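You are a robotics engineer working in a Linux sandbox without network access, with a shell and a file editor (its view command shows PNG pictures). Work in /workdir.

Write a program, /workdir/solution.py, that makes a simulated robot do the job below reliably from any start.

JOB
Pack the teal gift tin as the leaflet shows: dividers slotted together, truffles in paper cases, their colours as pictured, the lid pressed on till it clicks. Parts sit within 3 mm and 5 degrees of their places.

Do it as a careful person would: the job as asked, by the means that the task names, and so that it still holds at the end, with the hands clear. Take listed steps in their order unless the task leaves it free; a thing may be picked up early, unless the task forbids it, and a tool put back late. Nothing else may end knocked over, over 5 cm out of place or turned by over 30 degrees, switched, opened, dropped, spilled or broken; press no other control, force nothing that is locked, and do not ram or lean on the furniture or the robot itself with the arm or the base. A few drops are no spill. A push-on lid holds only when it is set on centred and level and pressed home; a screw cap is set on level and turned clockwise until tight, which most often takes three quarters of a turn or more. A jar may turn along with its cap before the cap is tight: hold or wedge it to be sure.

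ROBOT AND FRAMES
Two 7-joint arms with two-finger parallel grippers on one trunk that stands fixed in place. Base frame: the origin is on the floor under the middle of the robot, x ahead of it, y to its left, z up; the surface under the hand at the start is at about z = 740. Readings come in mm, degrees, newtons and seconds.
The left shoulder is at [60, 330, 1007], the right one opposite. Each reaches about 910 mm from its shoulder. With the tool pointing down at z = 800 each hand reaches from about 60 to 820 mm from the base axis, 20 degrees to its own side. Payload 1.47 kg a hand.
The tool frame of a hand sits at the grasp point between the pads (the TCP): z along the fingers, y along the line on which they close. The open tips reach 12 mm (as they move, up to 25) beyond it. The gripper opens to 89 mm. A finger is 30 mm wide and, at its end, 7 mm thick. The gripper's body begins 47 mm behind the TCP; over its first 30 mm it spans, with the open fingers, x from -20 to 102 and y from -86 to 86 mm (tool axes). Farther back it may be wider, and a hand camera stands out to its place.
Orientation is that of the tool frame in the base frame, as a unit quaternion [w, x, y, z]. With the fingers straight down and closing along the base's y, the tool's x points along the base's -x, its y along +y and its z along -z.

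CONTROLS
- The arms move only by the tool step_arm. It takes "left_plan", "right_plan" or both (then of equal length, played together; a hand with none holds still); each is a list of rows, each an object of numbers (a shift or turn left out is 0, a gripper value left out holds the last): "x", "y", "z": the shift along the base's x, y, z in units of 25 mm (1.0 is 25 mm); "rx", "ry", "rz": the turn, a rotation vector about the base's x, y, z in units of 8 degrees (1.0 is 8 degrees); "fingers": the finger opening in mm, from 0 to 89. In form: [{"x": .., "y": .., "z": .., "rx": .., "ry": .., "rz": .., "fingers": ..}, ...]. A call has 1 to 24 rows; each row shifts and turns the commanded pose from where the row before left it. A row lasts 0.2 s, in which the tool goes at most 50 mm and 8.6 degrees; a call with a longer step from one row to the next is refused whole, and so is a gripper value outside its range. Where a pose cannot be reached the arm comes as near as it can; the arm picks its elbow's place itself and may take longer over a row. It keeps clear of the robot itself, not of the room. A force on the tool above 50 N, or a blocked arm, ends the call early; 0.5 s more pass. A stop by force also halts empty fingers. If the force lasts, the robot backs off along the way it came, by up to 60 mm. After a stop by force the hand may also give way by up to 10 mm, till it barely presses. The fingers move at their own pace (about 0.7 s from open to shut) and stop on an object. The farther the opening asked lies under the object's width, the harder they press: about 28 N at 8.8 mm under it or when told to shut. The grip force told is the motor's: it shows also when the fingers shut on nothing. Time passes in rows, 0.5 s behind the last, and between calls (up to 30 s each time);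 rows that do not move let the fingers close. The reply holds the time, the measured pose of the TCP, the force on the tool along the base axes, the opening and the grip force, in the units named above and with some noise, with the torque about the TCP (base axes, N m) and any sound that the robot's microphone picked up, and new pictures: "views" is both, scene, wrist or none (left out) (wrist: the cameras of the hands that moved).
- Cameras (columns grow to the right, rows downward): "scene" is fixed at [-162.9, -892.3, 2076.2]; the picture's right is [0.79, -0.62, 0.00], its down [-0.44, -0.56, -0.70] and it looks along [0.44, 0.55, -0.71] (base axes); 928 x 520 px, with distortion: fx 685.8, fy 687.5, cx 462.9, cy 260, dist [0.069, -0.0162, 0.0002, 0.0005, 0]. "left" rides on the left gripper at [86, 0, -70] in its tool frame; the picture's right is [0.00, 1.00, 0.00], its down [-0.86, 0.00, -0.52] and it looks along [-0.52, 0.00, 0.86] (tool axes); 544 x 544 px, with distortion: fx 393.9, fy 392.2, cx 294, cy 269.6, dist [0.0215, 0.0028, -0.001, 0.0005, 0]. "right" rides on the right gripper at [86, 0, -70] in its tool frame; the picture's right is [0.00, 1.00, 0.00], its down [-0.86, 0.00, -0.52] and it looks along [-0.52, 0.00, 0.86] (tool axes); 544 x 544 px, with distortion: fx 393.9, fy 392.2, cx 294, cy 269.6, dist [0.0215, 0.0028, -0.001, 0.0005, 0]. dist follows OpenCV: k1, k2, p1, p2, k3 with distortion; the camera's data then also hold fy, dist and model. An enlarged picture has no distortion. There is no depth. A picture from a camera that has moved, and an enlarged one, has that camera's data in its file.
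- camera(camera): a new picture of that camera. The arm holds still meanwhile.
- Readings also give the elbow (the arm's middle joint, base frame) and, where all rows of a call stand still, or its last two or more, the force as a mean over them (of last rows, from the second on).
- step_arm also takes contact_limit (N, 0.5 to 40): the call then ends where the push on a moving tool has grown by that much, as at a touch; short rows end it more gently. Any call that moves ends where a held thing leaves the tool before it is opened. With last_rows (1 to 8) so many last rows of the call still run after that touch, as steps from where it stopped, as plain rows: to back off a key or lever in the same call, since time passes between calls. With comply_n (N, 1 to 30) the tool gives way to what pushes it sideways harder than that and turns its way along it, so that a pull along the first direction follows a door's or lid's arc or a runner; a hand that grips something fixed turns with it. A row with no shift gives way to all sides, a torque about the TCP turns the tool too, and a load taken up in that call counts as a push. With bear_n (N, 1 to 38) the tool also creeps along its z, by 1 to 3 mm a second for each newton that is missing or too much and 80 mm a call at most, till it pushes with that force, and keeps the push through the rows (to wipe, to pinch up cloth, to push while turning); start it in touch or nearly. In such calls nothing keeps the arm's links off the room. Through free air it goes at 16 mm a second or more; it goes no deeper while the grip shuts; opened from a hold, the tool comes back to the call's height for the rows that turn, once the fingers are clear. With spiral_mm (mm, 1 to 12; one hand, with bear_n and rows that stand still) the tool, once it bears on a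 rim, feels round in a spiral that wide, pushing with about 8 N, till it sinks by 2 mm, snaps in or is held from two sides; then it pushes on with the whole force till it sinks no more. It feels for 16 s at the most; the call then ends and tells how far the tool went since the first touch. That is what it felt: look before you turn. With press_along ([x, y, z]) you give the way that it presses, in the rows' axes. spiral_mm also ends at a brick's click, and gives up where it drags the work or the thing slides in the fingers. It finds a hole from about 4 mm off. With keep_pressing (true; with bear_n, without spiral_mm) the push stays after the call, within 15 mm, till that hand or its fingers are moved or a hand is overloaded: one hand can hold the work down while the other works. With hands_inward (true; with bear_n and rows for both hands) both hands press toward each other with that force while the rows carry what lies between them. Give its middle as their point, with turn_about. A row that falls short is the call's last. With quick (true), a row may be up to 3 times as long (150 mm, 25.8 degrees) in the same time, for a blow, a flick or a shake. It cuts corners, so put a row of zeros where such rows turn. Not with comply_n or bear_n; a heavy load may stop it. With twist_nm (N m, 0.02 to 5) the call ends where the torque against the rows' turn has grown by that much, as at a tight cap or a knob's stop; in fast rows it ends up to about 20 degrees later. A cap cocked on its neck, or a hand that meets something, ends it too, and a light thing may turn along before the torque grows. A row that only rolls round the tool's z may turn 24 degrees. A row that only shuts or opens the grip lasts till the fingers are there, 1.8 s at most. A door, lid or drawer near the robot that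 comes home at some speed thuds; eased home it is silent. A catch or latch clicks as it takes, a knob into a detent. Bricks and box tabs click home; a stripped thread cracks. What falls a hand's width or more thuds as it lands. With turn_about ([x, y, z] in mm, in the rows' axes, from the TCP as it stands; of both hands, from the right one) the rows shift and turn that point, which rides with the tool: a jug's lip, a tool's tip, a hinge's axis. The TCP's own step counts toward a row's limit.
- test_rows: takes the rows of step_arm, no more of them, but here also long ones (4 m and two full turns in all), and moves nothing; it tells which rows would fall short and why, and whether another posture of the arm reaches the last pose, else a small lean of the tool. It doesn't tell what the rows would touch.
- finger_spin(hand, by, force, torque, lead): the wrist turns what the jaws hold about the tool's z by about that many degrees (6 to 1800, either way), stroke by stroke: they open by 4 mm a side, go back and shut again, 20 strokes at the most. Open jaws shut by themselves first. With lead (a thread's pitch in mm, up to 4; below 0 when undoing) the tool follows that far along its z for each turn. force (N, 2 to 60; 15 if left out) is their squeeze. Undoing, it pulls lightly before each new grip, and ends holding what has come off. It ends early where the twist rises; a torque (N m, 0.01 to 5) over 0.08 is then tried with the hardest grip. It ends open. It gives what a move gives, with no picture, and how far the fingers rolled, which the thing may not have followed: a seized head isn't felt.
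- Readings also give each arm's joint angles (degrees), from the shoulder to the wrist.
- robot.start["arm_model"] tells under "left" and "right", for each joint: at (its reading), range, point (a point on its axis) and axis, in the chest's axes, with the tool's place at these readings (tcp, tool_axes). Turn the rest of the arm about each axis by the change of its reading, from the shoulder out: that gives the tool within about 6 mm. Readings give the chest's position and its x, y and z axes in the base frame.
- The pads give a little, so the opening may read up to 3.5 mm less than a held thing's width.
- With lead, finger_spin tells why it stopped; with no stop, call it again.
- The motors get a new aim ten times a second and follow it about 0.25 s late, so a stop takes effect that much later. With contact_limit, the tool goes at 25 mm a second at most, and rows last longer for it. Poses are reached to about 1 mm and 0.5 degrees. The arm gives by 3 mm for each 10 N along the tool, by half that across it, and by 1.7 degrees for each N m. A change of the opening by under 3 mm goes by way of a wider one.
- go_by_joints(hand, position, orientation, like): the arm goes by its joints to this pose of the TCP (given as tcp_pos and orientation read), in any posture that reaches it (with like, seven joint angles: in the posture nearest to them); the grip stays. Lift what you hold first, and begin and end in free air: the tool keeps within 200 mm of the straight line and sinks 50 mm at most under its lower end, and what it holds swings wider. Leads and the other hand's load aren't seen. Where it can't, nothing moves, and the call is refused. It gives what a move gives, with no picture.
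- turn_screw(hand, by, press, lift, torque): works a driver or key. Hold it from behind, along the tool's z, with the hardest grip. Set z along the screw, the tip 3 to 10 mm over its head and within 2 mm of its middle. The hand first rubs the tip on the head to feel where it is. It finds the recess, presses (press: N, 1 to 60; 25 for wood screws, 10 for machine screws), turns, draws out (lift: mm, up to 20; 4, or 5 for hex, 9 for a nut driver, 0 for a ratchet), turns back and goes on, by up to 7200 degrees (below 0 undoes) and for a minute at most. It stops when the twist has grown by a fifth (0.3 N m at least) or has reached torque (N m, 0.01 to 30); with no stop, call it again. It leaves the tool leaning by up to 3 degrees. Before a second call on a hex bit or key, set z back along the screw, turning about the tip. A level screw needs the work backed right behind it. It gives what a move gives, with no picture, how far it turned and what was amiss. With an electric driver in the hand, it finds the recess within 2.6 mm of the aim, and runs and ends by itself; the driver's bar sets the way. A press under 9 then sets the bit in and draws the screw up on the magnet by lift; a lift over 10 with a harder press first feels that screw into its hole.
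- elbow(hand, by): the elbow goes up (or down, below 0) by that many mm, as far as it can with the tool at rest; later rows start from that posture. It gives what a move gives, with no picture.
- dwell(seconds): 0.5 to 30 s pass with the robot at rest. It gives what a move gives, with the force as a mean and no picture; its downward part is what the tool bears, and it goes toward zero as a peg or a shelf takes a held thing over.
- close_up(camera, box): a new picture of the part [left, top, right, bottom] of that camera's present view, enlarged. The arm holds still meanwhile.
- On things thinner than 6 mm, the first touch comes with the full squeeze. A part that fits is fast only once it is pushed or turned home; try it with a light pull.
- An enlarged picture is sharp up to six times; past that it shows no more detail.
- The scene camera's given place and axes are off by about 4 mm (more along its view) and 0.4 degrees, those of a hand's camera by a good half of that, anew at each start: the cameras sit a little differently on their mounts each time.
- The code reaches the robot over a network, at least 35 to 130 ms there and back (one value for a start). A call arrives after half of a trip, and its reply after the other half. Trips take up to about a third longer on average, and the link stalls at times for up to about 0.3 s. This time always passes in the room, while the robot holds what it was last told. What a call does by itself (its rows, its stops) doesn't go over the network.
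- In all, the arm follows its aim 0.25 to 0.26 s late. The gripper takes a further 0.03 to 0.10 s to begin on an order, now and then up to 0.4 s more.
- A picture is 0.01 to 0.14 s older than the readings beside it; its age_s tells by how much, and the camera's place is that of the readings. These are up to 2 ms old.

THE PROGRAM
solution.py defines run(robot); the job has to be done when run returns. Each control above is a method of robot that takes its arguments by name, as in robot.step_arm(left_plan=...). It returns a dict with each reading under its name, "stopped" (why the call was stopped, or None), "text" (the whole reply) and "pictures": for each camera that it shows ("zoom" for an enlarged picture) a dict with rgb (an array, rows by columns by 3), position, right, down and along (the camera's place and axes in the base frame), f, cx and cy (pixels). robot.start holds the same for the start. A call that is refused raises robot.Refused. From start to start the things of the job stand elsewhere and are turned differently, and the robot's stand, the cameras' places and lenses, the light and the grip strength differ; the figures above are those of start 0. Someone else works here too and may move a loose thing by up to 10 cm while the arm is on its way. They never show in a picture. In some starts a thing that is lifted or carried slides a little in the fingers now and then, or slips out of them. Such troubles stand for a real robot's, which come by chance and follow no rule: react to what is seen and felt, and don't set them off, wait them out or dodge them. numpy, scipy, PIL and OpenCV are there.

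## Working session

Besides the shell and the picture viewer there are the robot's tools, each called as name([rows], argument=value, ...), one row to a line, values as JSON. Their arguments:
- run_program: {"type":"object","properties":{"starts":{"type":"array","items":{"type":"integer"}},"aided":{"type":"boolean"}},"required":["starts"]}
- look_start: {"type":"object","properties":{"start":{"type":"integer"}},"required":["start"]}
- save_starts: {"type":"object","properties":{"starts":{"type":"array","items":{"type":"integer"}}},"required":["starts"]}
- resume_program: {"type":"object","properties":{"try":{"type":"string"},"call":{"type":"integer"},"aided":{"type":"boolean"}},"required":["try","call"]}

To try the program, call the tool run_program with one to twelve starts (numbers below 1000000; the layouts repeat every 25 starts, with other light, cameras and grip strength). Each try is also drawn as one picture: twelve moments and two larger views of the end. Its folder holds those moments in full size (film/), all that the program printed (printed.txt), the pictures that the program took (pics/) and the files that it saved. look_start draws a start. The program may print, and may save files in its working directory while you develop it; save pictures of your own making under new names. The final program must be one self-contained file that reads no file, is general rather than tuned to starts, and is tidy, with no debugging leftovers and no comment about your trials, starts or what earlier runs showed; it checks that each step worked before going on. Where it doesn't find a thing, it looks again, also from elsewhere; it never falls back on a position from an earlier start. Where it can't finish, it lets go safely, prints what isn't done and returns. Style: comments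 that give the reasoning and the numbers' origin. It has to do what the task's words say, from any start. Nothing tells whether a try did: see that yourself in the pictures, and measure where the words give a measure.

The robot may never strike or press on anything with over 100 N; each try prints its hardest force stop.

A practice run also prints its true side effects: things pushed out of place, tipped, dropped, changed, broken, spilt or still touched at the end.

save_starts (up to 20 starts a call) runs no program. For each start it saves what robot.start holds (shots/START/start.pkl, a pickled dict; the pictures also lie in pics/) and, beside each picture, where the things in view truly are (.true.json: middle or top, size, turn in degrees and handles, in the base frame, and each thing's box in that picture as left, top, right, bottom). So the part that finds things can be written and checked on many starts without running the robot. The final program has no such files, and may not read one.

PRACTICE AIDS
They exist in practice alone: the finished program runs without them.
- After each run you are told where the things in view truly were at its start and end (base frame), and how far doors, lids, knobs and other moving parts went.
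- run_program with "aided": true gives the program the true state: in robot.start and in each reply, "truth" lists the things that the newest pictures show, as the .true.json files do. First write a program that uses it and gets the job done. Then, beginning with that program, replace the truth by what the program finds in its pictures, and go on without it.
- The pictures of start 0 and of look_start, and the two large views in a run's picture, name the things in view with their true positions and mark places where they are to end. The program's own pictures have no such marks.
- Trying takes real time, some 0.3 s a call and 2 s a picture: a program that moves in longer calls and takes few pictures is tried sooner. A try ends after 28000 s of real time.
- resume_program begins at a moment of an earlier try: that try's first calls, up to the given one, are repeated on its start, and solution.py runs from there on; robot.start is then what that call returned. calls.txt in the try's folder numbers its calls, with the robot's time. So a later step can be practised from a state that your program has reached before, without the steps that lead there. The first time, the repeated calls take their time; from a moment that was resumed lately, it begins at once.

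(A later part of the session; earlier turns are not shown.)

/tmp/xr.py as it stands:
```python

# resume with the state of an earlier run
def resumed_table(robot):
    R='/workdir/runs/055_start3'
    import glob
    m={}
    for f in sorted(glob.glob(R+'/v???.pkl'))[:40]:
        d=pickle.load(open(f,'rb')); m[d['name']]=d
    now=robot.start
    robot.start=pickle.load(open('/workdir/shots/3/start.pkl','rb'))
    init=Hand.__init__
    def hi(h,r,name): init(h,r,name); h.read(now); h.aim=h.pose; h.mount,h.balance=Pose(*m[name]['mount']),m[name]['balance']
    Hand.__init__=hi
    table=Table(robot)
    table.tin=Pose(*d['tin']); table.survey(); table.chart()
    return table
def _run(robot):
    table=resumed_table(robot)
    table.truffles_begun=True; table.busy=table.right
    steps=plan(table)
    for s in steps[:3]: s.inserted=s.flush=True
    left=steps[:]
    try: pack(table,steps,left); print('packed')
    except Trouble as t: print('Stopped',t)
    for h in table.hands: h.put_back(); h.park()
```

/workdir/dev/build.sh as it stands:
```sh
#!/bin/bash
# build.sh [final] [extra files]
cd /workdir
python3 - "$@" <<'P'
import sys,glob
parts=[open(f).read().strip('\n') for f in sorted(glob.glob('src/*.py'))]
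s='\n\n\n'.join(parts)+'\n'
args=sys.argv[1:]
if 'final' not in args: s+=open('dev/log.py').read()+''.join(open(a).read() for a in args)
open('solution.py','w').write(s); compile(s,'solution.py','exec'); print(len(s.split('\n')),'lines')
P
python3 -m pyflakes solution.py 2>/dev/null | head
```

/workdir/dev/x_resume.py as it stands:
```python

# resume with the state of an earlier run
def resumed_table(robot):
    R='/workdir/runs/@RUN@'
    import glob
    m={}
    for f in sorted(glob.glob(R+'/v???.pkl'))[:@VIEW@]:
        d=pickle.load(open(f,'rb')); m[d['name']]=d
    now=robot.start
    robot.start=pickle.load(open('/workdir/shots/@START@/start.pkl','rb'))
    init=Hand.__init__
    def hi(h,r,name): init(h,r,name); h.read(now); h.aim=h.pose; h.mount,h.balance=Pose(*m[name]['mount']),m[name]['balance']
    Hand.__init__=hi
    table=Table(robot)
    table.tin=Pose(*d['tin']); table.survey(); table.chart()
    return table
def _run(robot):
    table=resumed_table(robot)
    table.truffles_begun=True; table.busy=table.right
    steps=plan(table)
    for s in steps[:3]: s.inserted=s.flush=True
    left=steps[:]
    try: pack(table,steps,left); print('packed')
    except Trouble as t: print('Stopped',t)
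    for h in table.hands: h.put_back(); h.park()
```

```bash
cd /workdir; ls runs | tail -20; ls runs/058_start112 runs/058_start119; cat runs/058_start112/printed.txt; echo ------; cat runs/058_start119/printed.txt; cmp solution.py keep/final_v2.py && echo same
```

```text
055_start6
055_start9
056_start11
056_start13
056_start20
056_start3
056_start4
057_start3
058_start112
058_start113
058_start114
058_start115
058_start116
058_start117
058_start118
058_start119
058_start120
058_start121
058_start122
058_start123
runs/058_start112:
calls.txt
film
film.png
pics
printed.txt
solution.py

runs/058_start119:
calls.txt
film
film.png
pics
printed.txt
solution.py
Stopped: the right camera cannot be calibrated. Not done: the long divider, the first short divider, the second short divider, paper case 1, paper case 2, paper case 3, paper case 4, paper case 5, paper case 6, truffle 1 (pistachio), truffle 2 (coconut), truffle 3 (dark), truffle 4 (dark), truffle 5 (coconut), truffle 6 (pistachio), the lid
------
paper case 5: the fingers are empty
the lid: the fingers are empty
the lid: the fingers are empty
paper case 2: no paper case is to be seen
paper case 2: no paper case is to be seen
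Stopped: paper case 2 did not work out. Not done: paper case 2, paper case 3, paper case 4, paper case 5, paper case 6, truffle 1 (pistachio), truffle 2 (coconut), truffle 3 (dark), truffle 4 (dark), truffle 5 (coconut), truffle 6 (pistachio), the lid
same
```

```bash
cd /workdir; cat src/f_table.py
```

```text
# The tin's six cells lie on a 52 mm grid. Seen from above with the tin's length from left to right, the leaflet
# shows pistachio, coconut, dark in the far row and the reverse in the near one: the same from either side.
CELLS = [(np.array([x, y, TIN_FLOOR]), kind) for y, kinds in ((26.2, ('pistachio', 'coconut', 'dark')),
                                                              (-26.2, ('dark', 'coconut', 'pistachio')))
         for x, kind in zip((-52.2, 0, 52.2), kinds)]
MIDDLES = np.array([cell for cell, _ in CELLS])


class Table:
    """The two hands, what they have seen of the table, and the tin on it."""

    def __init__(self, robot):
        self.hands = self.left, self.right = Hand(robot, 'left'), Hand(robot, 'right')
        self.busy = self.left
        self.tin = self.board = self.holder = None
        self.views, self.surveys, self.leads = [], 0, {}
        self.truffles_begun, self.holder_slid = False, 0
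        for hand in self.hands:
            hand.jump(hand.home)

    def other(self, hand):
        return self.right if hand is self.left else self.left

    def use(self, hand):
        """Make room for a hand by parking the other one."""
        self.other(hand).park()
        self.busy = hand
        return hand

    def nearest(self, p):
        return sorted(self.hands, key=lambda hand: hand.distance(p))

    def survey(self):
        """Look the whole table over from 430 mm up, each time from other places.

        A view spans 590 mm, but only the 200 mm between the fingers reach the near edge, hence the close spacing.
        """
        x, aside = ((620, 0), (540, -60), (650, 25))[self.surveys % 3]
        self.surveys += 1
        self.views, self.leads = [], {}
        for hand, ys in ((self.right, (-75, -240)), (self.left, (90, 255, 400))):
            for y in ys:
                self.use(hand).travel(hand.vantage(np.array([x, y + aside, BOARD]), 430, 0), fingers=89)
                self.views.append(hand.look())

    def off_tin(self, p):
        """How far points are outside the tin; below 0 they are inside."""
        beyond = np.abs(self.tin.into(p)[..., :2]) - [81, 55]
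        return np.linalg.norm(np.maximum(beyond, 0), axis=-1) + np.minimum(beyond.max(-1), 0)

    def carry_round(self, hand, cell, R):
        """Go round the tin, 30 mm off its walls, to a cell's side, so that a part that slips won't fall into another."""
        (x, y, _), side = self.tin.into(hand.tips), 85 * np.sign(cell[1])
        end = np.copysign(111, x + cell[0])
        corners = [] if y / side > 0.8 else [(end, side)] if abs(x) > 100 else [(end, -side), (end, side)]
        for point in corners + [(cell[0], side)]:
            pose = raised(Pose(self.tin.out([*point, 0]), R))
            if hand.reaches(pose):
                hand.travel(pose)

    def inside(self, p):
        """How far points are inside the board's edge."""
        return (BOARD_HALF - np.abs(p[..., :2] - self.board)).min(-1)

    def ground(self, p):
        return BOARD if self.inside(p) > 0 else COUNTER

    def on_leaflet(self, p):
        return p[0] > self.board[0] + BOARD_HALF[0]

    def within_bounds(self, p):
        """The counter is free in front of the board and to its right. Walls stand some 180 mm behind it and to its
        left, from which the hand has to keep 130 mm."""
        return np.all((-BOARD_HALF - [230, 200] < p[:2] - self.board) & (p[:2] - self.board < BOARD_HALF + 50))

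    def spotted(self, spot):
        """What `spot` finds outside the tin in the survey's pictures, as (score, place, ...), best first."""
        return distinct([find for view in self.views for find in spot(view, view.camera.p, 260)
                         if self.off_tin(find[1]) > 0 and self.within_bounds(find[1])], 25)

    def find(self, name, spot, examine, keep=False):
        """Follow up the survey's leads till one bears a close look; survey anew when they run out."""
        for fresh in range(3):
            if fresh:
                self.survey()
            if name not in self.leads:
                self.leads[name] = self.spotted(spot)
            leads = self.leads[name]
            while leads:
                lead = leads.pop(0)
                found = examine(lead[1])
                if found is not None:
                    leads[:0] = [lead] * keep
                    return found
        raise Lost(f'no {name} is to be seen')

    def find_tin(self):
        """Look round about where the tin was, then over the whole table."""
        for fresh in range(4):
            if fresh or self.tin is None:
                self.survey()
                self.tin = max((find for view in self.views for find in tins(view)), key=lambda find: find[0])[1]
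            hand = self.use(self.nearest(self.tin.p)[0])
            pose, share = spot_tin(hand.look_down(self.tin.p + TIN_RIM * UP, 330, 210), self.tin.p, 110)
            if share > 0.6:
                self.tin = pose
                return
        raise Trouble('the tin is not to be seen')

    def track_tin(self, view):
        """Update the tin's place from a picture; False if it isn't where it was."""
        pose, share = fit([view], tin_outline, self.tin, [2, 2, 0, 0, 0, 1.5], [4, 2, 1.2])
        if share > 0.55:
            self.tin = pose
        return share > 0.55

    def follow_tin(self, hand):
        """Look for the tin from where the hand hovers. True if it has stayed put, else find it for the next try."""
        view, before = hand.look(), self.tin
        if not self.track_tin(view):
            self.tin, share = spot_tin(view, before.p, 110)
            if share < 0.6:
                hand.shift(100 * UP)
                self.tin, share = spot_tin(hand.look(), before.p, 110)
            if share < 0.6:
                self.tin = before
                raise Trouble('the tin has gone from under the hand')
        return before.gap(self.tin)[0] < 6 and before.gap(self.tin)[1] < 4, view

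    def inspect(self):
        """A picture of the tin from straight above, where no wall hides any of the cells."""
        for _ in range(3):
            view = self.use(self.busy).look_down(self.tin.p + 25 * UP, 250, 112)
            if self.track_tin(view):
                return view
            self.find_tin()
        raise Trouble('the tin cannot be measured')

    def calibrate(self, hand):
        """The camera sits a few mm off its told place. Views from all round the tin agree only for its true place."""
        for enough in (0.85, 0.75, 0.6):
            self.use(hand)
            target, views = self.tin.p + 25 * UP, []
            for aside, distance, slant in ((-135, 210, 31), (-90, 260, 0), (-45, 190, 31), (0, 260, 0), (45, 230, 45),
                                           (90, 260, 0), (135, 190, 31)):
                pose = hand.vantage(target, distance, hand.chain.azimuth(target) + aside, slant)
                if hand.reaches(pose):
                    hand.travel(pose, fingers=89)
                    views.append(hand.look(target, 125))
            pose, share = fit(views, lambda eye: tin_outline(eye, empty=True), self.tin, [9, 9, 0.2, 0.4, 0.4, 5],
                              [7, 4, 2, 1.2, 1.2], mount_slack=[4, 4, 7, 0.5, 0.5, 0.5])
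            if share > enough and len(views) > 3:
                self.tin, hand.mount = pose, views[0].told.inverse() @ views[0].camera
                return
            self.find_tin()
        raise Trouble(f'the {hand.name} camera cannot be calibrated')

    def chart(self, but=None):
        """Note from the survey where the board lies, and tell how far points are from the things on it; below 0 they
        are inside one. The tin is left out, and so is `but`, a pose with a half length and width."""
        step, points = 4., grid([620, 80, BOARD], 600, 4.)
        seen, bare = np.zeros((2,) + points.shape[:2], bool)
        for view in self.views:
            visible = view.sees(points)
            for height in (0, TIN_RIM / 2, TIN_RIM):
                visible &= self.off_tin(points + (view.camera.p - points) * height / (view.camera.p[2] - BOARD)) > 8
            seen |= visible
            bare |= visible & (view.at(wood, points) > 0.5)
        # A sheen on the counter may pass for wood here and there, so the board is fitted as a whole.
        cover = ndimage.uniform_filter(2. * bare - seen, (2 * BOARD_HALF[::-1] / step + 1).astype(int), mode='constant')
        self.board = points[np.unravel_index(cover.argmax(), cover.shape)][:2]
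        taken = ndimage.binary_opening(seen & ~ndimage.binary_opening(bare) & (self.inside(points) > 8), np.ones((2, 2)))
        for _, p in self.spotted(spot_cases):
            taken |= np.linalg.norm(points - p, axis=-1) < CASE_RIM + 3
        for _, _, lid in self.spotted(lids)[:1]:
            taken |= np.all(np.abs(lid.into(points)[..., :2]) < [86, 60], axis=-1)
        if self.holder is not None:         # its glossy top may pass for wood, and the cards in it are too thin to show
            taken |= np.all(np.abs(self.holder.into(points)[..., :2]) < [SHORT / 2, 48], axis=-1)
        if but is not None:
            taken &= np.any(np.abs(but[0].into(points)[..., :2]) > but[1], axis=-1)
        room = (ndimage.distance_transform_edt(~taken) - ndimage.distance_transform_edt(taken)) * step
        return lambda p: ndimage.map_coordinates(room, np.atleast_2d(p - points[0, 0]).T[1::-1] / step, order=1)

    def free_spot(self, hand, near):
        """A bare place on the board, within easy reach of a hand, to set something down."""
        room = self.chart()
        points = grid([600, 80, BOARD], 400, 8.).reshape(-1, 3)
        space = np.minimum(room(points), self.off_tin(points))
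        merit = (np.minimum(space, 60) + 2 * np.minimum(self.inside(points), 30) - np.maximum(hand.distance(points) - 540, 0) / 4
                 - np.linalg.norm(points - near, axis=1) / 30)
        return points[merit.argmax()]

    def suits(self, hand, tin, margin=0.):
        """The tin must stand on the board, as it tilts where it overhangs, with every cell within the hand's reach."""
        return (hand.distance(tin.out(MIDDLES)).max() < hand.span - margin
                and self.inside(tin.out(MIDDLES * [1.35, 1.7, 0])).min() > margin)

    def station(self, hand):
        """See that the tin stands where this hand can work in it."""
        for _ in range(3):
            if self.suits(hand, self.tin):
                break
            self.survey()
            plan = self.plan_tin(hand, self.chart())
            if plan is None:
                break
            try:
                self.move_tin(*plan)
            except Trouble as trouble:
                print('Moving the tin:', trouble)
                self.busy.grip(16)
            self.find_tin()
        return self.use(hand)

    def plan_tin(self, hand, room):
        """The nearest place that suits, and how high to lift the tin: clear of the board's edge, or over the cases."""
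        body = np.vstack([rectangle(81 * s, 55 * s, 0, spacing=8.)[:, :3] for s in (1, 0.7, 0.4)])
        moves = [(x, y, yaw) for x in range(-160, 161, 8) for y in range(-200, 201, 8) for yaw in range(-90, 91, 10)]
        least, over = min(room(self.tin.out(body)).min() - 2, 6), None
        for x, y, yaw in sorted(moves, key=lambda move: np.hypot(*move[:2]) + 1.5 * abs(move[2])):
            def place(share):
                return Pose(self.tin.p + share * np.array([x, y, 0]), yawed(share * yaw) @ self.tin.R)
            goal = place(1)
            if self.suits(hand, goal, 10) and room(goal.out(body)).min() > 10:
                if all(room(place(share).out(body)).min() > least for share in np.arange(0.05, 1, 0.05)):
                    return goal, 10.
                over = over or (goal, 30.)
        return over

    def move_tin(self, goal, lift):
        """Pinch the middle of a long wall, which no divider meets."""
        holds = [at_tips(np.array([0, side * 53.5, TIN_RIM - 10]), tool(yaw)) for side in (1, -1) for yaw in (0, 180)]
        ease, hand, hold = max(((min(hand.chain.ease(pose.p, pose.R) for pose in (raised(self.tin @ hold), raised(goal @ hold))),
                                 hand, hold) for hand in self.hands for hold in holds), key=lambda option: option[0])
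        if ease < 0:
            raise Trouble('no wall is within reach')
        self.use(hand).travel(raised(self.tin @ hold), fingers=22)
        if hand.approach(self.tin @ hold) > 4 or not 1 < hand.grip(0) < 6:
            raise Trouble('the fingers missed the wall')
        hand.shift(lift * UP, step=5)
        hand.move((goal @ hold).shifted(lift * UP), step=5, touch=6)
        hand.shift(-(lift + 2) * UP, step=3, touch=2.5)
        hand.grip(14)
        self.tin = goal

    def draw_holder_from(self, hand, p):
        """If p is right before or behind the holder, slide that 32 mm off; but never twice the same way, as it has to
        stay within 5 cm. It is gripped across its 68 mm, between its middle slot and the one that the long card has left."""
        if self.holder is None:
            return False
        back = Pose(self.holder.p, yawed(hand.outward(self.holder.p, (self.holder.yaw - 90, self.holder.yaw + 90))[0]))
        behind, beside, _ = back.into(p)
        slide = -32 * np.sign(behind)
        if not (45 < abs(behind) < 80 and abs(beside) < 70) or slide == self.holder_slid:
            return False
        self.holder_slid += slide
        grasp = pitched(hand, back.out([25 + max(slide, 0), 0, -6]), 68, [back.yaw]).shifted(-max(slide, 0) * back.R[:, 0])
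        hand.travel(raised(grasp), fingers=84)
        hand.move(grasp, step=5, touch=2.5)
        if hand.pose.gap(grasp)[0] < 4 and hand.grip(62) > 64:
            hand.shift(slide * back.R[:, 0], step=4, touch=6)
        hand.release(80)
        return True


def lids(view, near, half):
    pose, share = spot_lid(view, near, BOARD, half - 60)
    frame = pose.out(rectangle(*FRAME[:2], LID_TOP)[:, :3])
    score = share * view.sees(frame).mean()
    return [(score, pose.p, pose)] if score > 0.15 else []


def tins(view):
    pose, share = spot_tin(view, view.camera.p, 180)
    return [(share * view.sees(pose.out(rectangle(79.5, 53.5, TIN_RIM)[:, :3])).mean(), pose)]
```

```bash
cd /workdir; cat src/j_lid.py src/k_run.py
```

```text
class Lid:
    """The last step: the lid is taken by its knob, set on level and pressed till it clicks."""

    name = 'the lid'
    PRESS = 28.                             # N; it clicks at about 18

    def __init__(self, table):
        self.table, self.lid, self.clicks, self.presses = table, None, None, 0

    @property
    def seat(self):
        return self.table.tin @ Pose(LID_SEAT * UP, np.eye(3))

    def heard(self):
        return sum(hand.clicks for hand in self.table.hands)

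    def covers(self, view):
        """Whether the lid is on the tin; it is not looked for there before it has been taken up."""
        self.lid = None
        if self.clicks is not None:
            lid, share = spot_lid(view, self.seat.p, self.seat.p[2], 20)
            self.lid = lid if share > 0.5 else None
        return self.lid is not None

    def centred(self):
        return np.linalg.norm(self.lid.p - self.seat.p) < 2.5 and abs(wrap(self.lid.yaw - self.seat.yaw, 180)) < 2

    def done(self, view):
        return self.covers(view) and self.centred() and self.heard() > self.clicks

    def work(self):
        if self.lid is not None and self.centred() and self.presses < 2:
            self.press(self.table.station(self.table.busy))
        elif self.lid is not None:
            self.put(*self.take(self.table.station(self.table.busy), self.lid))
        else:
            self.put(*self.take(*self.table.find('lid', lids, self.examine, keep=True)))

    def examine(self, p):
        hand = self.table.station(self.table.nearest(p)[0])
        lid, share = spot_lid(hand.look_down(p, 250, 135), p, BOARD, 30)
        if share > 0.5:
            return hand, lid

    def take(self, hand, lid):
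        grasp = pitched(hand, lid.out([0, 0, KNOB_TOP - 11]), 22, [hand.chain.azimuth(lid.p)])
        hand.travel(raised(grasp), fingers=40)
        if hand.approach(grasp, 16) < 3:
            hand.grip(0)
        if not 18 < hand.width < 25:
            hand.release(40)
            raise Trouble('the fingers missed the knob')
        held = hand.pose.inverse() @ lid
        self.clicks, self.presses = self.heard(), 0
        hand.lift(36)
        return hand, held

    def put(self, hand, held):
        for _ in range(5):
            def goal():
                return max((way @ held.inverse() for way in both_ways(self.seat)),
                           key=lambda pose: hand.chain.ease(pose.p, pose.R))
            hand.travel(goal().shifted(30 * UP))
            hand.check(hand.width > 18)
            steady, view = self.table.follow_tin(hand)
            lid, share = fit([view], lid_outline, hand.pose @ held, [3, 3, 3, 3, 3, 3], [5, 3, 1.5, 1.2])
            if share > 0.5:
                held = hand.pose.inverse() @ lid
            if steady:
                hand.move(goal().shifted(20 * UP))
                missing = hand.approach(goal(), 14, touch=3)
                if missing < 4:
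                    hand.shift(-14 * UP, step=2, touch=self.PRESS)
                    hand.release()
                    return
                hand.shift(15 * UP)
        raise Trouble('the lid will not go on')

    def press(self, hand):
        self.presses += 1
        knob = at_tips(self.seat.out([0, 0, KNOB_TOP]), tool(hand.chain.azimuth(self.seat.p)))
        hand.travel(raised(knob), fingers=0)
        if self.table.follow_tin(hand)[0]:
            hand.move(knob.shifted(-14 * UP), step=2, touch=self.PRESS + 4 * self.presses)
            hand.shift(15 * UP)
def plan(table):
    """The leaflet's steps, in its order."""
    dividers = [Divider(table, 'the long divider', LONG, 0, 0), Divider(table, 'the first short divider', SHORT, 26, 90),
                Divider(table, 'the second short divider', SHORT, -26, 90)]
    cases = [Case(table, f'paper case {n}', cell) for n, (cell, _) in enumerate(CELLS, 1)]
    truffles = [Truffle(table, f'truffle {n} ({kind})', case, kind)
                for n, (case, (_, kind)) in enumerate(zip(cases, CELLS), 1)]
    return dividers + cases + truffles + [Lid(table)]


def pack(table, steps, left):
    """Look into the tin, work on the first step that isn't done, and look again. `left` keeps what remains to do."""
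    lid, tries = steps[-1], dict.fromkeys(steps, 0)
    while tries[left[0]] < 12:
        try:
            table.busy.put_back()
            view = table.inspect()
            due = next((step for step in ([lid] if lid.covers(view) else steps) if not step.done(view)), None)
            if due is None:
                return
            left[:] = steps[steps.index(due):]
            due.work()
        except Trouble as trouble:
            tries[left[0]] += 5 * isinstance(trouble, Lost)     # the table has been searched twice over by then
            print(f'{left[0].name}: {trouble}')
        tries[left[0]] += 1
    raise Trouble(f'{left[0].name} did not work out')


def run(robot):
    table = Table(robot)
    steps = plan(table)
    left = steps[:]
    try:
        table.find_tin()
        table.chart()
        table.station(table.left)
        for hand in table.hands[::-1]:
            table.calibrate(hand)
        pack(table, steps, left)
        print('The tin is packed.')
    except Trouble as trouble:
        print(f'Stopped: {trouble}. Not done:', ', '.join(step.name for step in left))
    for hand in (table.busy, table.other(table.busy)):
        for act in (hand.put_back, hand.park):
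            try:
                act()
            except Trouble as trouble:
                print(f'Clearing the {hand.name} hand: {trouble}')
```

View /workdir/runs/058_start112/film.png

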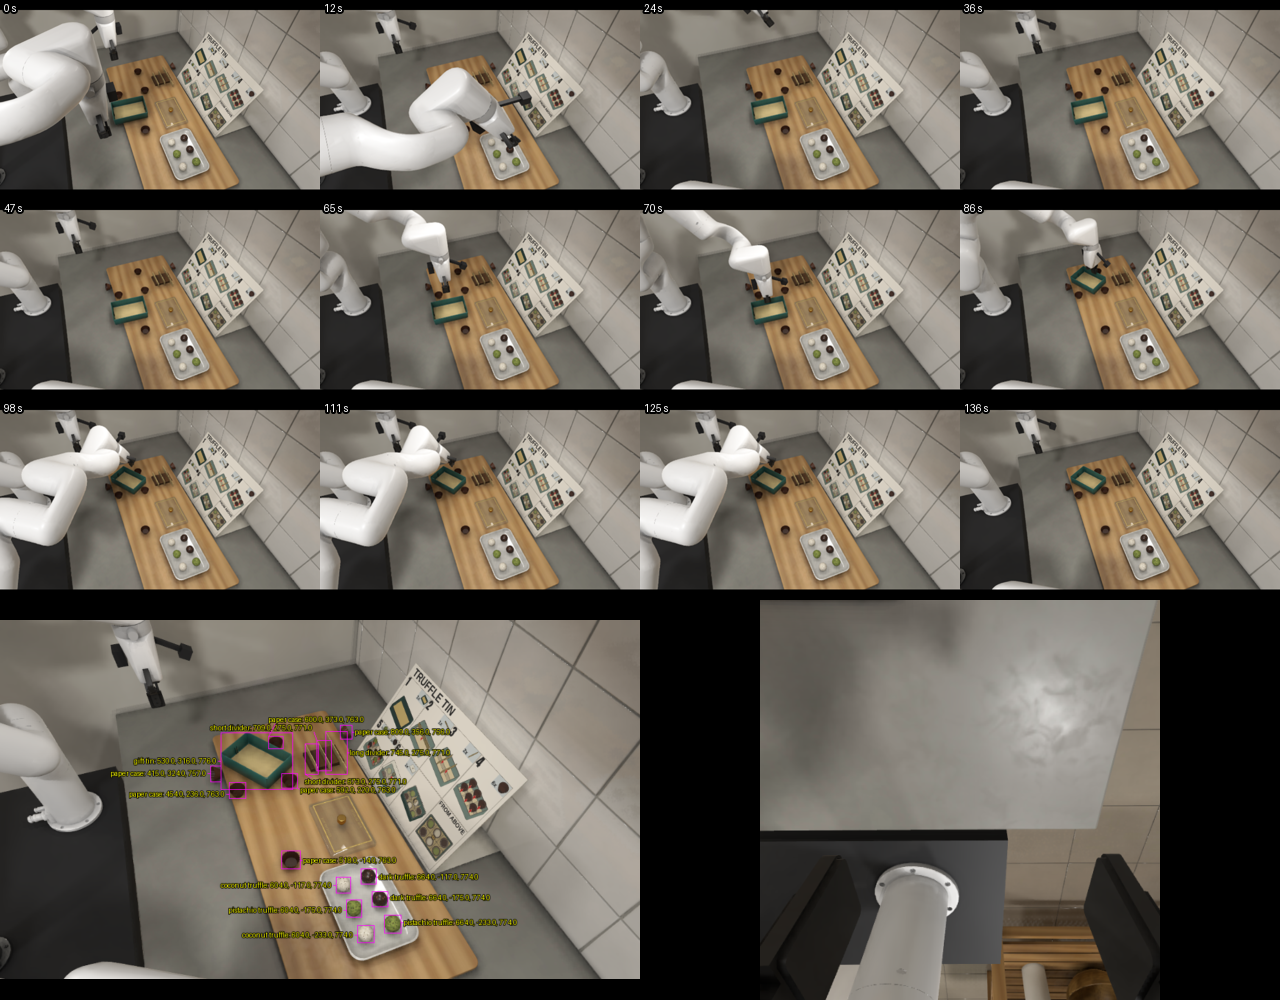

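View /workdir/runs/058_start119/film.png

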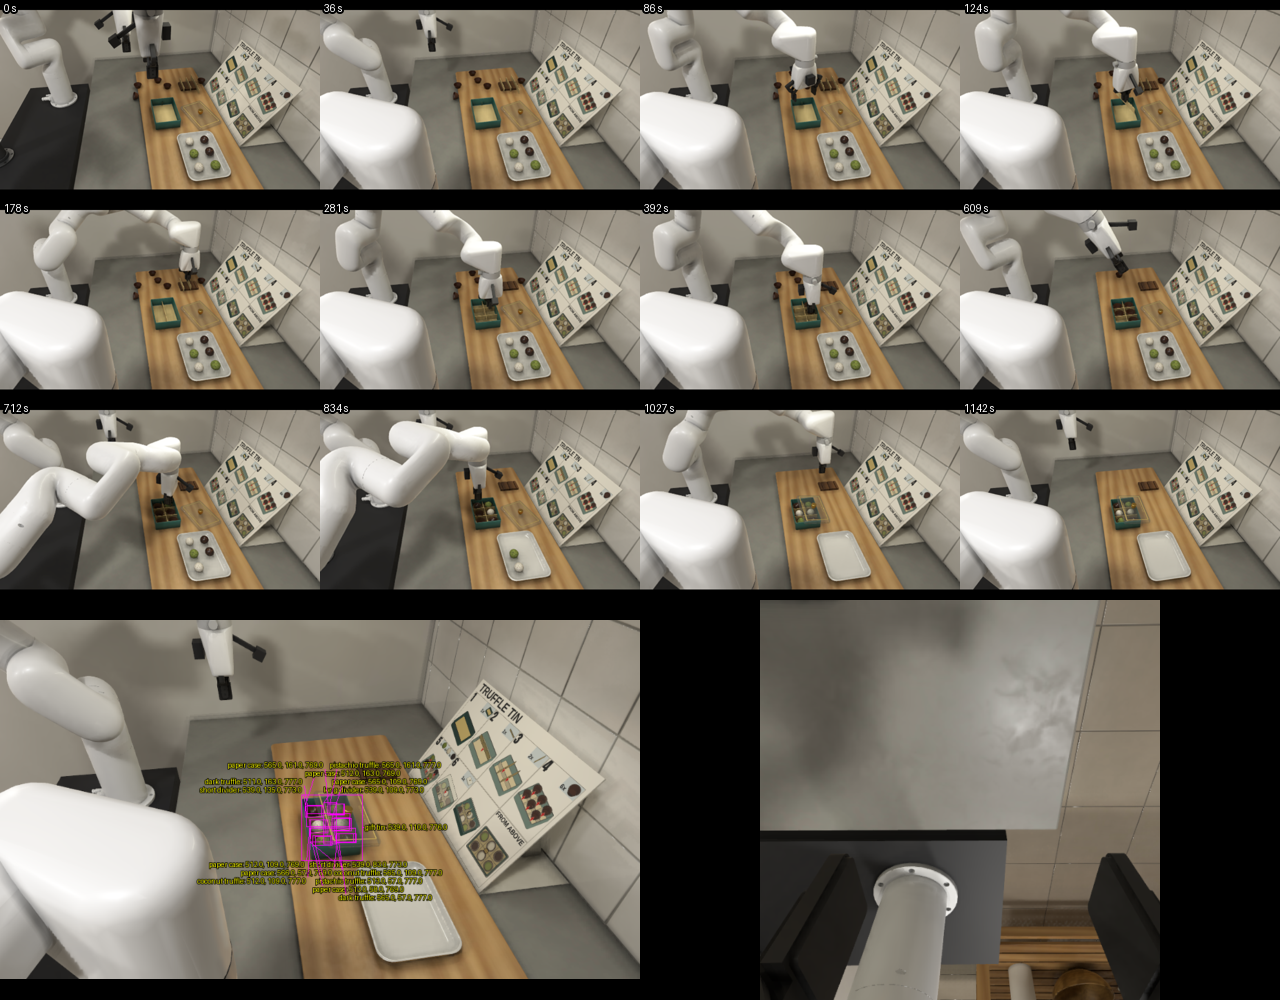

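```bash
cd /workdir; ls runs/058_start112/pics | head -100 | tr '\n' ' '; echo; ls runs/058_start119/pics | tail -70 | tr '\n' ' '; ls shots
```

```text
000_left.json 000_left.png 000_right.json 000_right.png 000_scene.json 000_scene.png 006_zoom.json 006_zoom.png 009_zoom.json 009_zoom.png 015_zoom.json 015_zoom.png 017_zoom.json 017_zoom.png 020_zoom.json 020_zoom.png 024_zoom.json 024_zoom.png 030_zoom.json 030_zoom.png 033_zoom.json 033_zoom.png 039_zoom.json 039_zoom.png 042_zoom.json 042_zoom.png 044_zoom.json 044_zoom.png 061_zoom.json 061_zoom.png 067_zoom.json 067_zoom.png 073_zoom.json 073_zoom.png 079_zoom.json 079_zoom.png 085_zoom.json 085_zoom.png 091_zoom.json 091_zoom.png 097_zoom.json 097_zoom.png 
702_zoom.json 702_zoom.png 708_zoom.json 708_zoom.png 710_zoom.json 710_zoom.png 715_zoom.json 715_zoom.png 717_zoom.json 717_zoom.png 719_zoom.json 719_zoom.png 721_zoom.json 721_zoom.png 724_zoom.json 724_zoom.png 726_zoom.json 726_zoom.png 728_zoom.json 728_zoom.png 734_zoom.json 734_zoom.png 736_zoom.json 736_zoom.png 741_zoom.json 741_zoom.png 743_zoom.json 743_zoom.png 745_zoom.json 745_zoom.png 748_zoom.json 748_zoom.png 750_zoom.json 750_zoom.png 752_zoom.json 752_zoom.png 757_zoom.json 757_zoom.png 759_zoom.json 759_zoom.png 764_zoom.json 764_zoom.png 767_zoom.json 767_zoom.png 769_zoom.json 769_zoom.png 772_zoom.json 772_zoom.png 774_zoom.json 774_zoom.png 778_zoom.json 778_zoom.png 784_zoom.json 784_zoom.png 786_zoom.json 786_zoom.png 791_zoom.json 791_zoom.png 793_zoom.json 793_zoom.png 795_zoom.json 795_zoom.png 797_zoom.json 797_zoom.png 799_zoom.json 799_zoom.png 802_zoom.json 802_zoom.png 808_zoom.json 808_zoom.png 0
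1
10
100
11
12
13
14
15
16
17
18
19
2
20
21
22
23
24
3
4
5
6
7
8
9
```

```bash
cd /workdir; sed -n 660,712p runs/058_start119/calls.txt | cut -c1-170; ls runs/058_start119/pics | grep png | tr '\n' ' ' | tail -c 900; cat dev/lib.py; cat dev/resume.sh; cat dev/x_resume2.py
```

```text
660 1020.9 s close_up
661 1022.7 s step_arm
662 1022.7 s close_up
663 1025.5 s step_arm
664 1025.5 s close_up
665 1026.9 s step_arm
666 1026.9 s close_up
667 1028.4 s step_arm
668 1028.4 s close_up
669 1029.8 s step_arm
670 1029.8 s close_up
671 1031.2 s step_arm
672 1033.8 s go_by_joints
673 1035.1 s step_arm
674 1037.8 s go_by_joints
675 1040.0 s step_arm
676 1040.0 s close_up
677 1042.0 s step_arm
678 1042.0 s close_up
679 1043.6 s go_by_joints
680 1044.8 s step_arm
681 1047.4 s go_by_joints
682 1049.9 s step_arm
683 1050.0 s close_up
684 1051.9 s step_arm
685 1052.0 s close_up
686 1053.8 s step_arm
687 1053.8 s close_up
688 1055.9 s go_by_joints
689 1057.3 s step_arm
690 1057.3 s close_up
691 1058.5 s step_arm
692 1058.6 s close_up
693 1061.2 s step_arm
694 1061.2 s close_up
695 1064.4 s go_by_joints
696 1065.5 s step_arm
697 1068.2 s go_by_joints
698 1070.1 s step_arm
699 1070.3 s close_up
700 1072.3 s step_arm
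701 1072.3 s close_up
702 1073.9 s go_by_joints
703 1075.1 s step_arm
704 1078.0 s go_by_joints
705 1080.0 s step_arm
706 1080.0 s close_up
707 1082.0 s step_arm
708 1082.0 s close_up
709 1083.8 s step_arm
710 1083.8 s close_up
711 1086.2 s go_by_joints
712 1087.6 s step_arm
ng 458_zoom.png 460_zoom.png 465_zoom.png 467_zoom.png 483_zoom.png 497_zoom.png 499_zoom.png 509_zoom.png 511_zoom.png 513_zoom.png 526_zoom.png 534_zoom.png 536_zoom.png 538_zoom.png 549_zoom.png 559_zoom.png 561_zoom.png 563_zoom.png 575_zoom.png 589_zoom.png 591_zoom.png 593_zoom.png 616_zoom.png 625_zoom.png 627_zoom.png 629_zoom.png 641_zoom.png 659_zoom.png 664_zoom.png 674_zoom.png 676_zoom.png 694_zoom.png 696_zoom.png 698_zoom.png 702_zoom.png 708_zoom.png 710_zoom.png 715_zoom.png 717_zoom.png 719_zoom.png 721_zoom.png 724_zoom.png 726_zoom.png 728_zoom.png 734_zoom.png 736_zoom.png 741_zoom.png 743_zoom.png 745_zoom.png 748_zoom.png 750_zoom.png 752_zoom.png 757_zoom.png 759_zoom.png 764_zoom.png 767_zoom.png 769_zoom.png 772_zoom.png 774_zoom.png 778_zoom.png 784_zoom.png 786_zoom.png 791_zoom.png 793_zoom.png 795_zoom.png 797_zoom.png 799_zoom.png 802_zoom.png 808_zoom.png import glob,pickle,sys,time,os
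for f in sorted(glob.glob('/workdir/src/*.py')): exec(compile(open(f).read(),f,'exec'))
np.set_printoptions(suppress=True,precision=2,linewidth=170)
TOLD=Pose([85.6,0,-69.6],np.array([[0,1,0],unit([-0.855,0,-0.518]),unit([-0.518,0,0.855])]).T)
def load(path,mount=LEVEL,balance=1.,opening=89):
    p,r=pickle.load(open(path if path.endswith('.pkl') else path+'.pkl','rb'))
    v=View(p,mount,LEVEL,opening,balance); v.hand=v.told@TOLD.inverse(); v.reply=r; v.name=path
    return v
def true(run,name):
    return [t for k,t in pickle.load(open(run+'/things.pkl','rb')).items() if name in k[0]]
def draw(view,pose,outline,im=None,col=(255,0,255)):
    im=np.clip(view.rgb,0,255).astype(np.uint8).copy() if im is None else im
    for s,_,_ in outline(pose.into(view.camera.p)):
        for u in view.project(pose.out(s[:,:3])): cv2.circle(im,(int(round(u[0])),int(round(u[1]))),0,col,-1)
    return im
def sheet(ims,nc,name,size=None):
    ims=[cv2.resize(i,(size,size),interpolation=cv2.INTER_AREA) if size else i for i in ims]
    ims=[np.dstack([i]*3) if i.ndim==2 else i for i in ims]
    ims=[np.clip(i,0,255).astype(np.uint8) for i in ims]
    while len(ims)%nc: ims.append(ims[0]*0)
    cv2.imwrite('/workdir/v/%s.png'%name,np.vstack([np.hstack(ims[i:i+nc]) for i in range(0,len(ims),nc)])[:,:,::-1])
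def dataset(run):
    """balance and mount per hand"""
    f=run+'/cal.pkl'
    if os.path.exists(f): return {h:(Pose(*m),b) for h,(m,b) in pickle.load(open(f,'rb')).items()}
    out={}
    for h,names in (('left',['s0','s1']),('right',['s2'])):
        B=white_balance([pickle.load(open(run+'/%s.pkl'%n,'rb'))[0] for n in names])
        if h=='left': p0,_=spot_tin(load(run+'/s1',balance=B),[580,80],200)
        vs=[load(g,balance=B) for g in sorted(glob.glob(run+'/tin_%s?.pkl'%h))]
        t=bool(true(run,'gift')[0]['tilt'])
        p,sh=fit(vs,lambda e:tin_outline(e,True),p0,[9,9,2 if t else .2,3*t,3*t,5],[7,4,2,1.2,1.2],[3,3,3,.4,.4,.4])
        out[h]=(vs[0].told.inverse()@vs[0].camera,B)
    pickle.dump({h:((m.p,m.R),b) for h,(m,b) in out.items()},open(f,'wb')); return out
def near_true(run,name,p):
    return min(true(run,name),key=lambda t:np.linalg.norm(np.array(t['centre'])-p))
def V(run,n):
    run=run if os.path.isdir(run) else sorted(glob.glob('/workdir/runs/*'+run))[-1]
    d=pickle.load(open(run+'/v%03d.pkl'%n,'rb')); T=Pose(*d['told'])
    v=View(dict(rgb=cv2.imdecode(d['jpg'],1)[:,:,::-1],f=d['f'],cx=d['centre'][0],cy=d['centre'][1],position=T.p,right=T.R[:,0],down=T.R[:,1],along=T.R[:,2]),Pose(*d['mount']),Pose(*d['hand']),d['opening'],d['balance'])
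    v.truth=d['truth']; v.n=n; v.tin=d['tin'] and Pose(*d['tin']); v.name=d['name']; return v
#!/bin/bash
# resume.sh RUN VIEW [extra]
cd /workdir; sed "s/@RUN@/$1/; s/@VIEW@/$2/; s/@START@/${1##*start}/" dev/x_resume.py > /tmp/xr.py; dev/build.sh /tmp/xr.py $3

# resume before the dividers are in
_mv2=Hand.move
def mv2(h,g,**k):
    if k.get('bear') and k.get('step')==5: log('## DRAG',fmt(h.aim),fmt(g))
    return _mv2(h,g,**k)
Hand.move=mv2
_sh=Hand.shift
def sh(h,d,**k):
    if k.get('step')==6: log('## DRAG',fmt(np.array(d,float)))
    return _sh(h,d,**k)
Hand.shift=sh
def _run(robot):
    table=resumed_table(robot)
    class No:
        name='end'
        def covers(s,v): return False
        def done(s,v): return True
    steps=plan(table)[:DONE+1]+[No()]
    for s in steps[:DONE]: s.inserted=s.flush=True
    try: pack(table,steps,steps[:]); print('ok')
    except Trouble as t: print('Stopped',t)
    for h in table.hands: h.put_back(); h.park()
```

```bash
cd /workdir; cat src/c_view.py; grep -n "lid\|LID\|KNOB\|FRAME" src/d_things.py
```

```text
def camera_pose(picture):
    axes = np.array([picture['right'], picture['down'], picture['along']], float).T
    return Pose(picture['position'], Rot.from_matrix(axes).as_matrix())


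class View:
    """A distortion-free picture, its camera's pose and the hand that took it."""

    def __init__(self, picture, mount, hand, opening, balance):
        self.rgb = picture['rgb'].astype(np.float32) * balance + 2
        self.f, self.centre = picture['f'], np.array([picture['cx'], picture['cy']])
        self.told = camera_pose(picture)
        self.camera = self.told @ mount
        self.hand, self.opening = hand, opening
        self.made = {}

    def signal(self, kind):
        if kind not in self.made:
            self.made[kind] = kind(*np.moveaxis(cv2.GaussianBlur(self.rgb, (0, 0), 0.7), -1, 0)).astype(np.float32)
        return self.made[kind]

    def project(self, points):
        X = self.camera.into(points)
        return self.centre + self.f * X[..., :2] / np.maximum(X[..., 2:], 1)

    def sees(self, points, margin=0.):
        """Which points lie in the picture and are not behind the hand's own fingers."""
        uv = self.project(points)
        seen = np.all((uv > margin) & (uv < np.array(self.rgb.shape[1::-1]) - 1 - margin), axis=-1)
        eye, X = self.hand.into(self.camera.p), self.hand.into(points)
        tip = tip_length(self.opening)
        for x in (17, 6, -6, -17):                  # slices through the fingers' width
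            share = (eye[0] - x) / np.maximum(eye[0] - X[..., 0], 1e-6)
            y, z = np.abs(eye[1] + share * (X[..., 1] - eye[1])), eye[2] + share * (X[..., 2] - eye[2])
            outer = self.opening / 2 + np.where(z > tip - 7, 8, np.where(z > tip - 36, 15, 45))
            seen &= ~((share < 1) & (z < tip + 2) & (y > self.opening / 2 - 2) & (y < outer))
        return seen

    def sample(self, image, uv):
        uv = np.asarray(uv, np.float32)
        grid = uv if uv.ndim == 3 else uv.reshape(1, -1, 2)
        got = cv2.remap(image, grid, None, cv2.INTER_LINEAR, borderMode=cv2.BORDER_REPLICATE)
        return got if uv.ndim == 3 else got[0]

    def at(self, kind, points):
        return self.sample(self.signal(kind), self.project(points))

    def on_level(self, uv, z):
        rays = np.c_[(np.atleast_2d(uv) - self.centre) / self.f, np.ones(len(np.atleast_2d(uv)))] @ self.camera.R.T
        return self.camera.p + rays * ((z - self.camera.p[2]) / rays[:, 2:])


def grid(centre, half, step):
    """Points of a level square; rows run along y, columns along x."""
    ticks = np.arange(-half, half + step / 2, step)
    x, y = np.meshgrid(centre[0] + ticks, centre[1] + ticks)
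    return np.stack([x, y, np.full_like(x, centre[2])], -1)


def match(image, step, marks, yaw=0.):
    """How well a template, a list of (samples, weight), fits at each place of an image with `step` mm pixels.

    The image may be an edge_map; then each entry of the template must run one way.
    """
    if callable(image):
        return sum(match(image(yawed(yaw) @ m[0, 6:9]), step, [(m, weight)], yaw) for m, weight in marks)
    half = int(max(np.linalg.norm(m[:, :2], axis=1).max() for m, _ in marks) / step) + 2
    kernel = np.zeros((2 * half + 1,) * 2, np.float32)
    for m, weight in marks:
        col, row = np.rint(m[:, :2] @ yawed(yaw)[:2, :2].T / step + half).astype(int).T
        np.add.at(kernel, (row, col), weight / len(m))
    return cv2.filter2D(image.astype(np.float32), -1, kernel, borderType=cv2.BORDER_CONSTANT)


def search(image, points, marks, yaws, half):
    """Score and pose of a template's best level placing on a grid's image, within `half` mm of its middle."""
    best, allowed = (-np.inf, None), np.abs(points - points.mean((0, 1))).max(-1) <= half
    for yaw in yaws:
        score = np.where(allowed, match(image, points[0, 1, 0] - points[0, 0, 0], marks, yaw), -9)
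        at = np.unravel_index(score.argmax(), score.shape)
        if score[at] > best[0]:
            best = (score[at], Pose(points[at], yawed(yaw)))
    return best


def peaks(score, points, least, apart):
    """The grid's points where the score tops `least` and all within `apart` mm, best first."""
    tops = (score > least) & (score == ndimage.maximum_filter(score, 5))
    return distinct(list(zip(score[tops], points[tops])), apart)


def distinct(finds, apart):
    """Of finds (score, place, ...) that lie within `apart` mm of each other keep the best; best first."""
    kept = []
    for find in sorted(finds, key=lambda find: -find[0]):
        if all(np.linalg.norm((find[1] - other[1])[:2]) > apart for other in kept):
            kept.append(find)
    return kept


def segment(a, b, outward, spacing=2.):
    """Edge samples from a to b, as rows of point, tangent and the direction that leads off the body."""
    a, b = np.array(a, float), np.array(b, float)
    n = max(1, int(np.linalg.norm(b - a) / spacing))
    points = a + (np.arange(n)[:, None] + 0.5) / n * (b - a)
    return np.c_[points, np.tile(np.r_[unit(b - a), outward], (n, 1))]


def rectangle(half_x, half_y, z, corner=0., spacing=2.):
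    """Edge samples of a level rectangle's four sides, stopping `corner` short of its corners."""
    sides = []
    for s in (1, -1):
        sides.append(segment([corner - half_x, s * half_y, z], [half_x - corner, s * half_y, z], [0, s, 0], spacing))
        sides.append(segment([s * half_x, corner - half_y, z], [s * half_x, half_y - corner, z], [s, 0, 0], spacing))
    return np.vstack(sides)


def circle(radius, z=0., n=48):
    """Edge samples of a level circle."""
    angle = np.arange(n) * 2 * np.pi / n
    out = np.c_[np.cos(angle), np.sin(angle), np.zeros(n)]
    return np.c_[radius * out + z * UP, np.cross(UP, out), out]


def inward(samples):
    return samples * np.repeat([1, 1, -1], 3)


def find_edges(view, pose, samples, kind, contrast, reach):
    """Seek each sample's edge within `reach` mm: the place where the signal drops most on the way off the body."""
    P = pose.out(samples[:, :3])
    uv = view.project(P)
    along = unit(view.project(P + 0.1 * samples[:, 3:6] @ pose.R.T) - uv + 1e-9)
    normal = along[:, ::-1] * [1, -1]
    normal *= np.sign(np.sum(normal * (view.project(P + 0.1 * samples[:, 6:9] @ pose.R.T) - uv), 1))[:, None]
    scale = view.f / np.linalg.norm(pose.p - view.camera.p)
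    step = max(0.5, 0.1 * scale)
    ticks = np.arange(-np.ceil(reach * scale / step) - 8, np.ceil(reach * scale / step) + 9) * step
    lines = uv[:, None] + ticks[None, :, None] * normal[:, None]
    profile = sum(view.sample(view.signal(kind), lines + 0.3 * scale * k * along[:, None]) for k in (-1, 0, 1)) / 3
    size = (lambda change: change) if profile.ndim == 2 else (lambda change: np.linalg.norm(change, axis=-1))
    drop = size(-ndimage.gaussian_filter1d(profile, 1.6, axis=1, order=1))
    i = 8 + drop[:, 8:-8].argmax(1)
    n = np.arange(len(i))
    before, peak, after = drop[n, i - 1], drop[n, i], drop[n, i + 1]
    offset = ticks[i] + step * np.clip((after - before) / np.maximum(2 * (2 * peak - before - after), 1e-9), -1, 1)
    seen = view.sees(P, 3)
    good = seen & (size(profile[n, i - 6] - profile[n, i + 6]) > contrast) & (peak >= before) & (peak >= after)
    return P, normal, offset, seen, good


def fit(views, outline, pose, slack, reaches, mount_slack=None):
    """Move a body till its outline lies on the pictures' edges.

    outline(eye) gives a list of (samples, signal, least contrast) for an eye in the body's frame; `slack` is
    how far the body may be off along and about its axes. With `mount_slack` the camera's place on the hand is
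    fitted too. Returns the pose and the share of the visible outline that lies on an edge.
    """
    slack = np.r_[slack, np.zeros(6) if mount_slack is None else mount_slack] + 1e-4
    total, share = np.zeros(12), 0.
    for reach in reaches:
        rows, misses, count = [], [], 0
        for view in views:
            for samples, kind, contrast in outline(pose.into(view.camera.p)):
                P, normal, offset, seen, good = find_edges(view, pose, samples, kind, contrast, reach)
                count += seen.sum()
                P, normal, offset = P[good], normal[good], offset[good]
                X = view.camera.into(P)
                push = np.c_[normal, -np.sum(normal * X[:, :2], 1) / X[:, 2]]      # mm of edge shift per mm
                body = push @ view.camera.R.T @ pose.R
                rows.append(np.c_[body, np.radians(np.cross(pose.into(P), body)), -push, -np.radians(np.cross(X, push))])
                misses.append(offset * X[:, 2] / view.f)
        J, miss = np.vstack(rows), np.concatenate(misses)
        if len(miss) < 8:
            return pose, 0.
        d = np.zeros(12)
        for width in np.geomspace(reach, max(reach / 6, 0.2), 6):
            weight = 1 / (1 + ((miss - J @ d) / width) ** 2) ** 2 / max(0.4, reach / 3) ** 2
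            d = np.linalg.solve((J.T * weight) @ J + np.diag(slack ** -2), (J.T * weight) @ miss - total / slack ** 2)
        total += d
        pose = pose.nudged(d[:6])
        if mount_slack is not None:
            for view in views:
                view.camera = view.camera.nudged(d[6:])
        share = np.sum(np.abs(miss - J @ d) < 0.45 * max(1, reach / 1.5)) / max(count, 1)
    return pose, share
11:LID_TOP, KNOB_TOP = 12.5, 34.               # over the edge of the lid's skirt
12:LID_SEAT = 33.5                             # that edge over the tin's foot, when the lid is home
109:    """Thin bright yellowish lines: the cards' top edges and the lid's gold frame."""
222:    """A card that another hand pinches. It can only have slid and turned in the plane between the pads."""
322:# The lid is clear, and shows by the gold frame on its top. Its frame lies under the middle of its skirt.
324:FRAME = [73.8, 47.8, 1.6]
327:def lid_outline(eye):
328:    x, y, half_width = FRAME
329:    return [(np.vstack([rectangle(x + half_width, y + half_width, LID_TOP, corner=6),
330:                        inward(rectangle(x - half_width, y - half_width, LID_TOP, corner=3))]), gilt, 0.05)]
333:def spot_lid(view, near, z, half):
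334:    image, points = ridges(view, near, z + LID_TOP, half + 90, 1.5)
335:    marks = [(rectangle(*FRAME[:2], 0), 1), (rectangle(FRAME[0] + 6, FRAME[1] + 6, 0), -0.5)]
337:    return fit([view], lid_outline, Pose(pose.p - LID_TOP * UP, pose.R), [4, 4, 0, 0, 0, 3], [3, 1.5])
```

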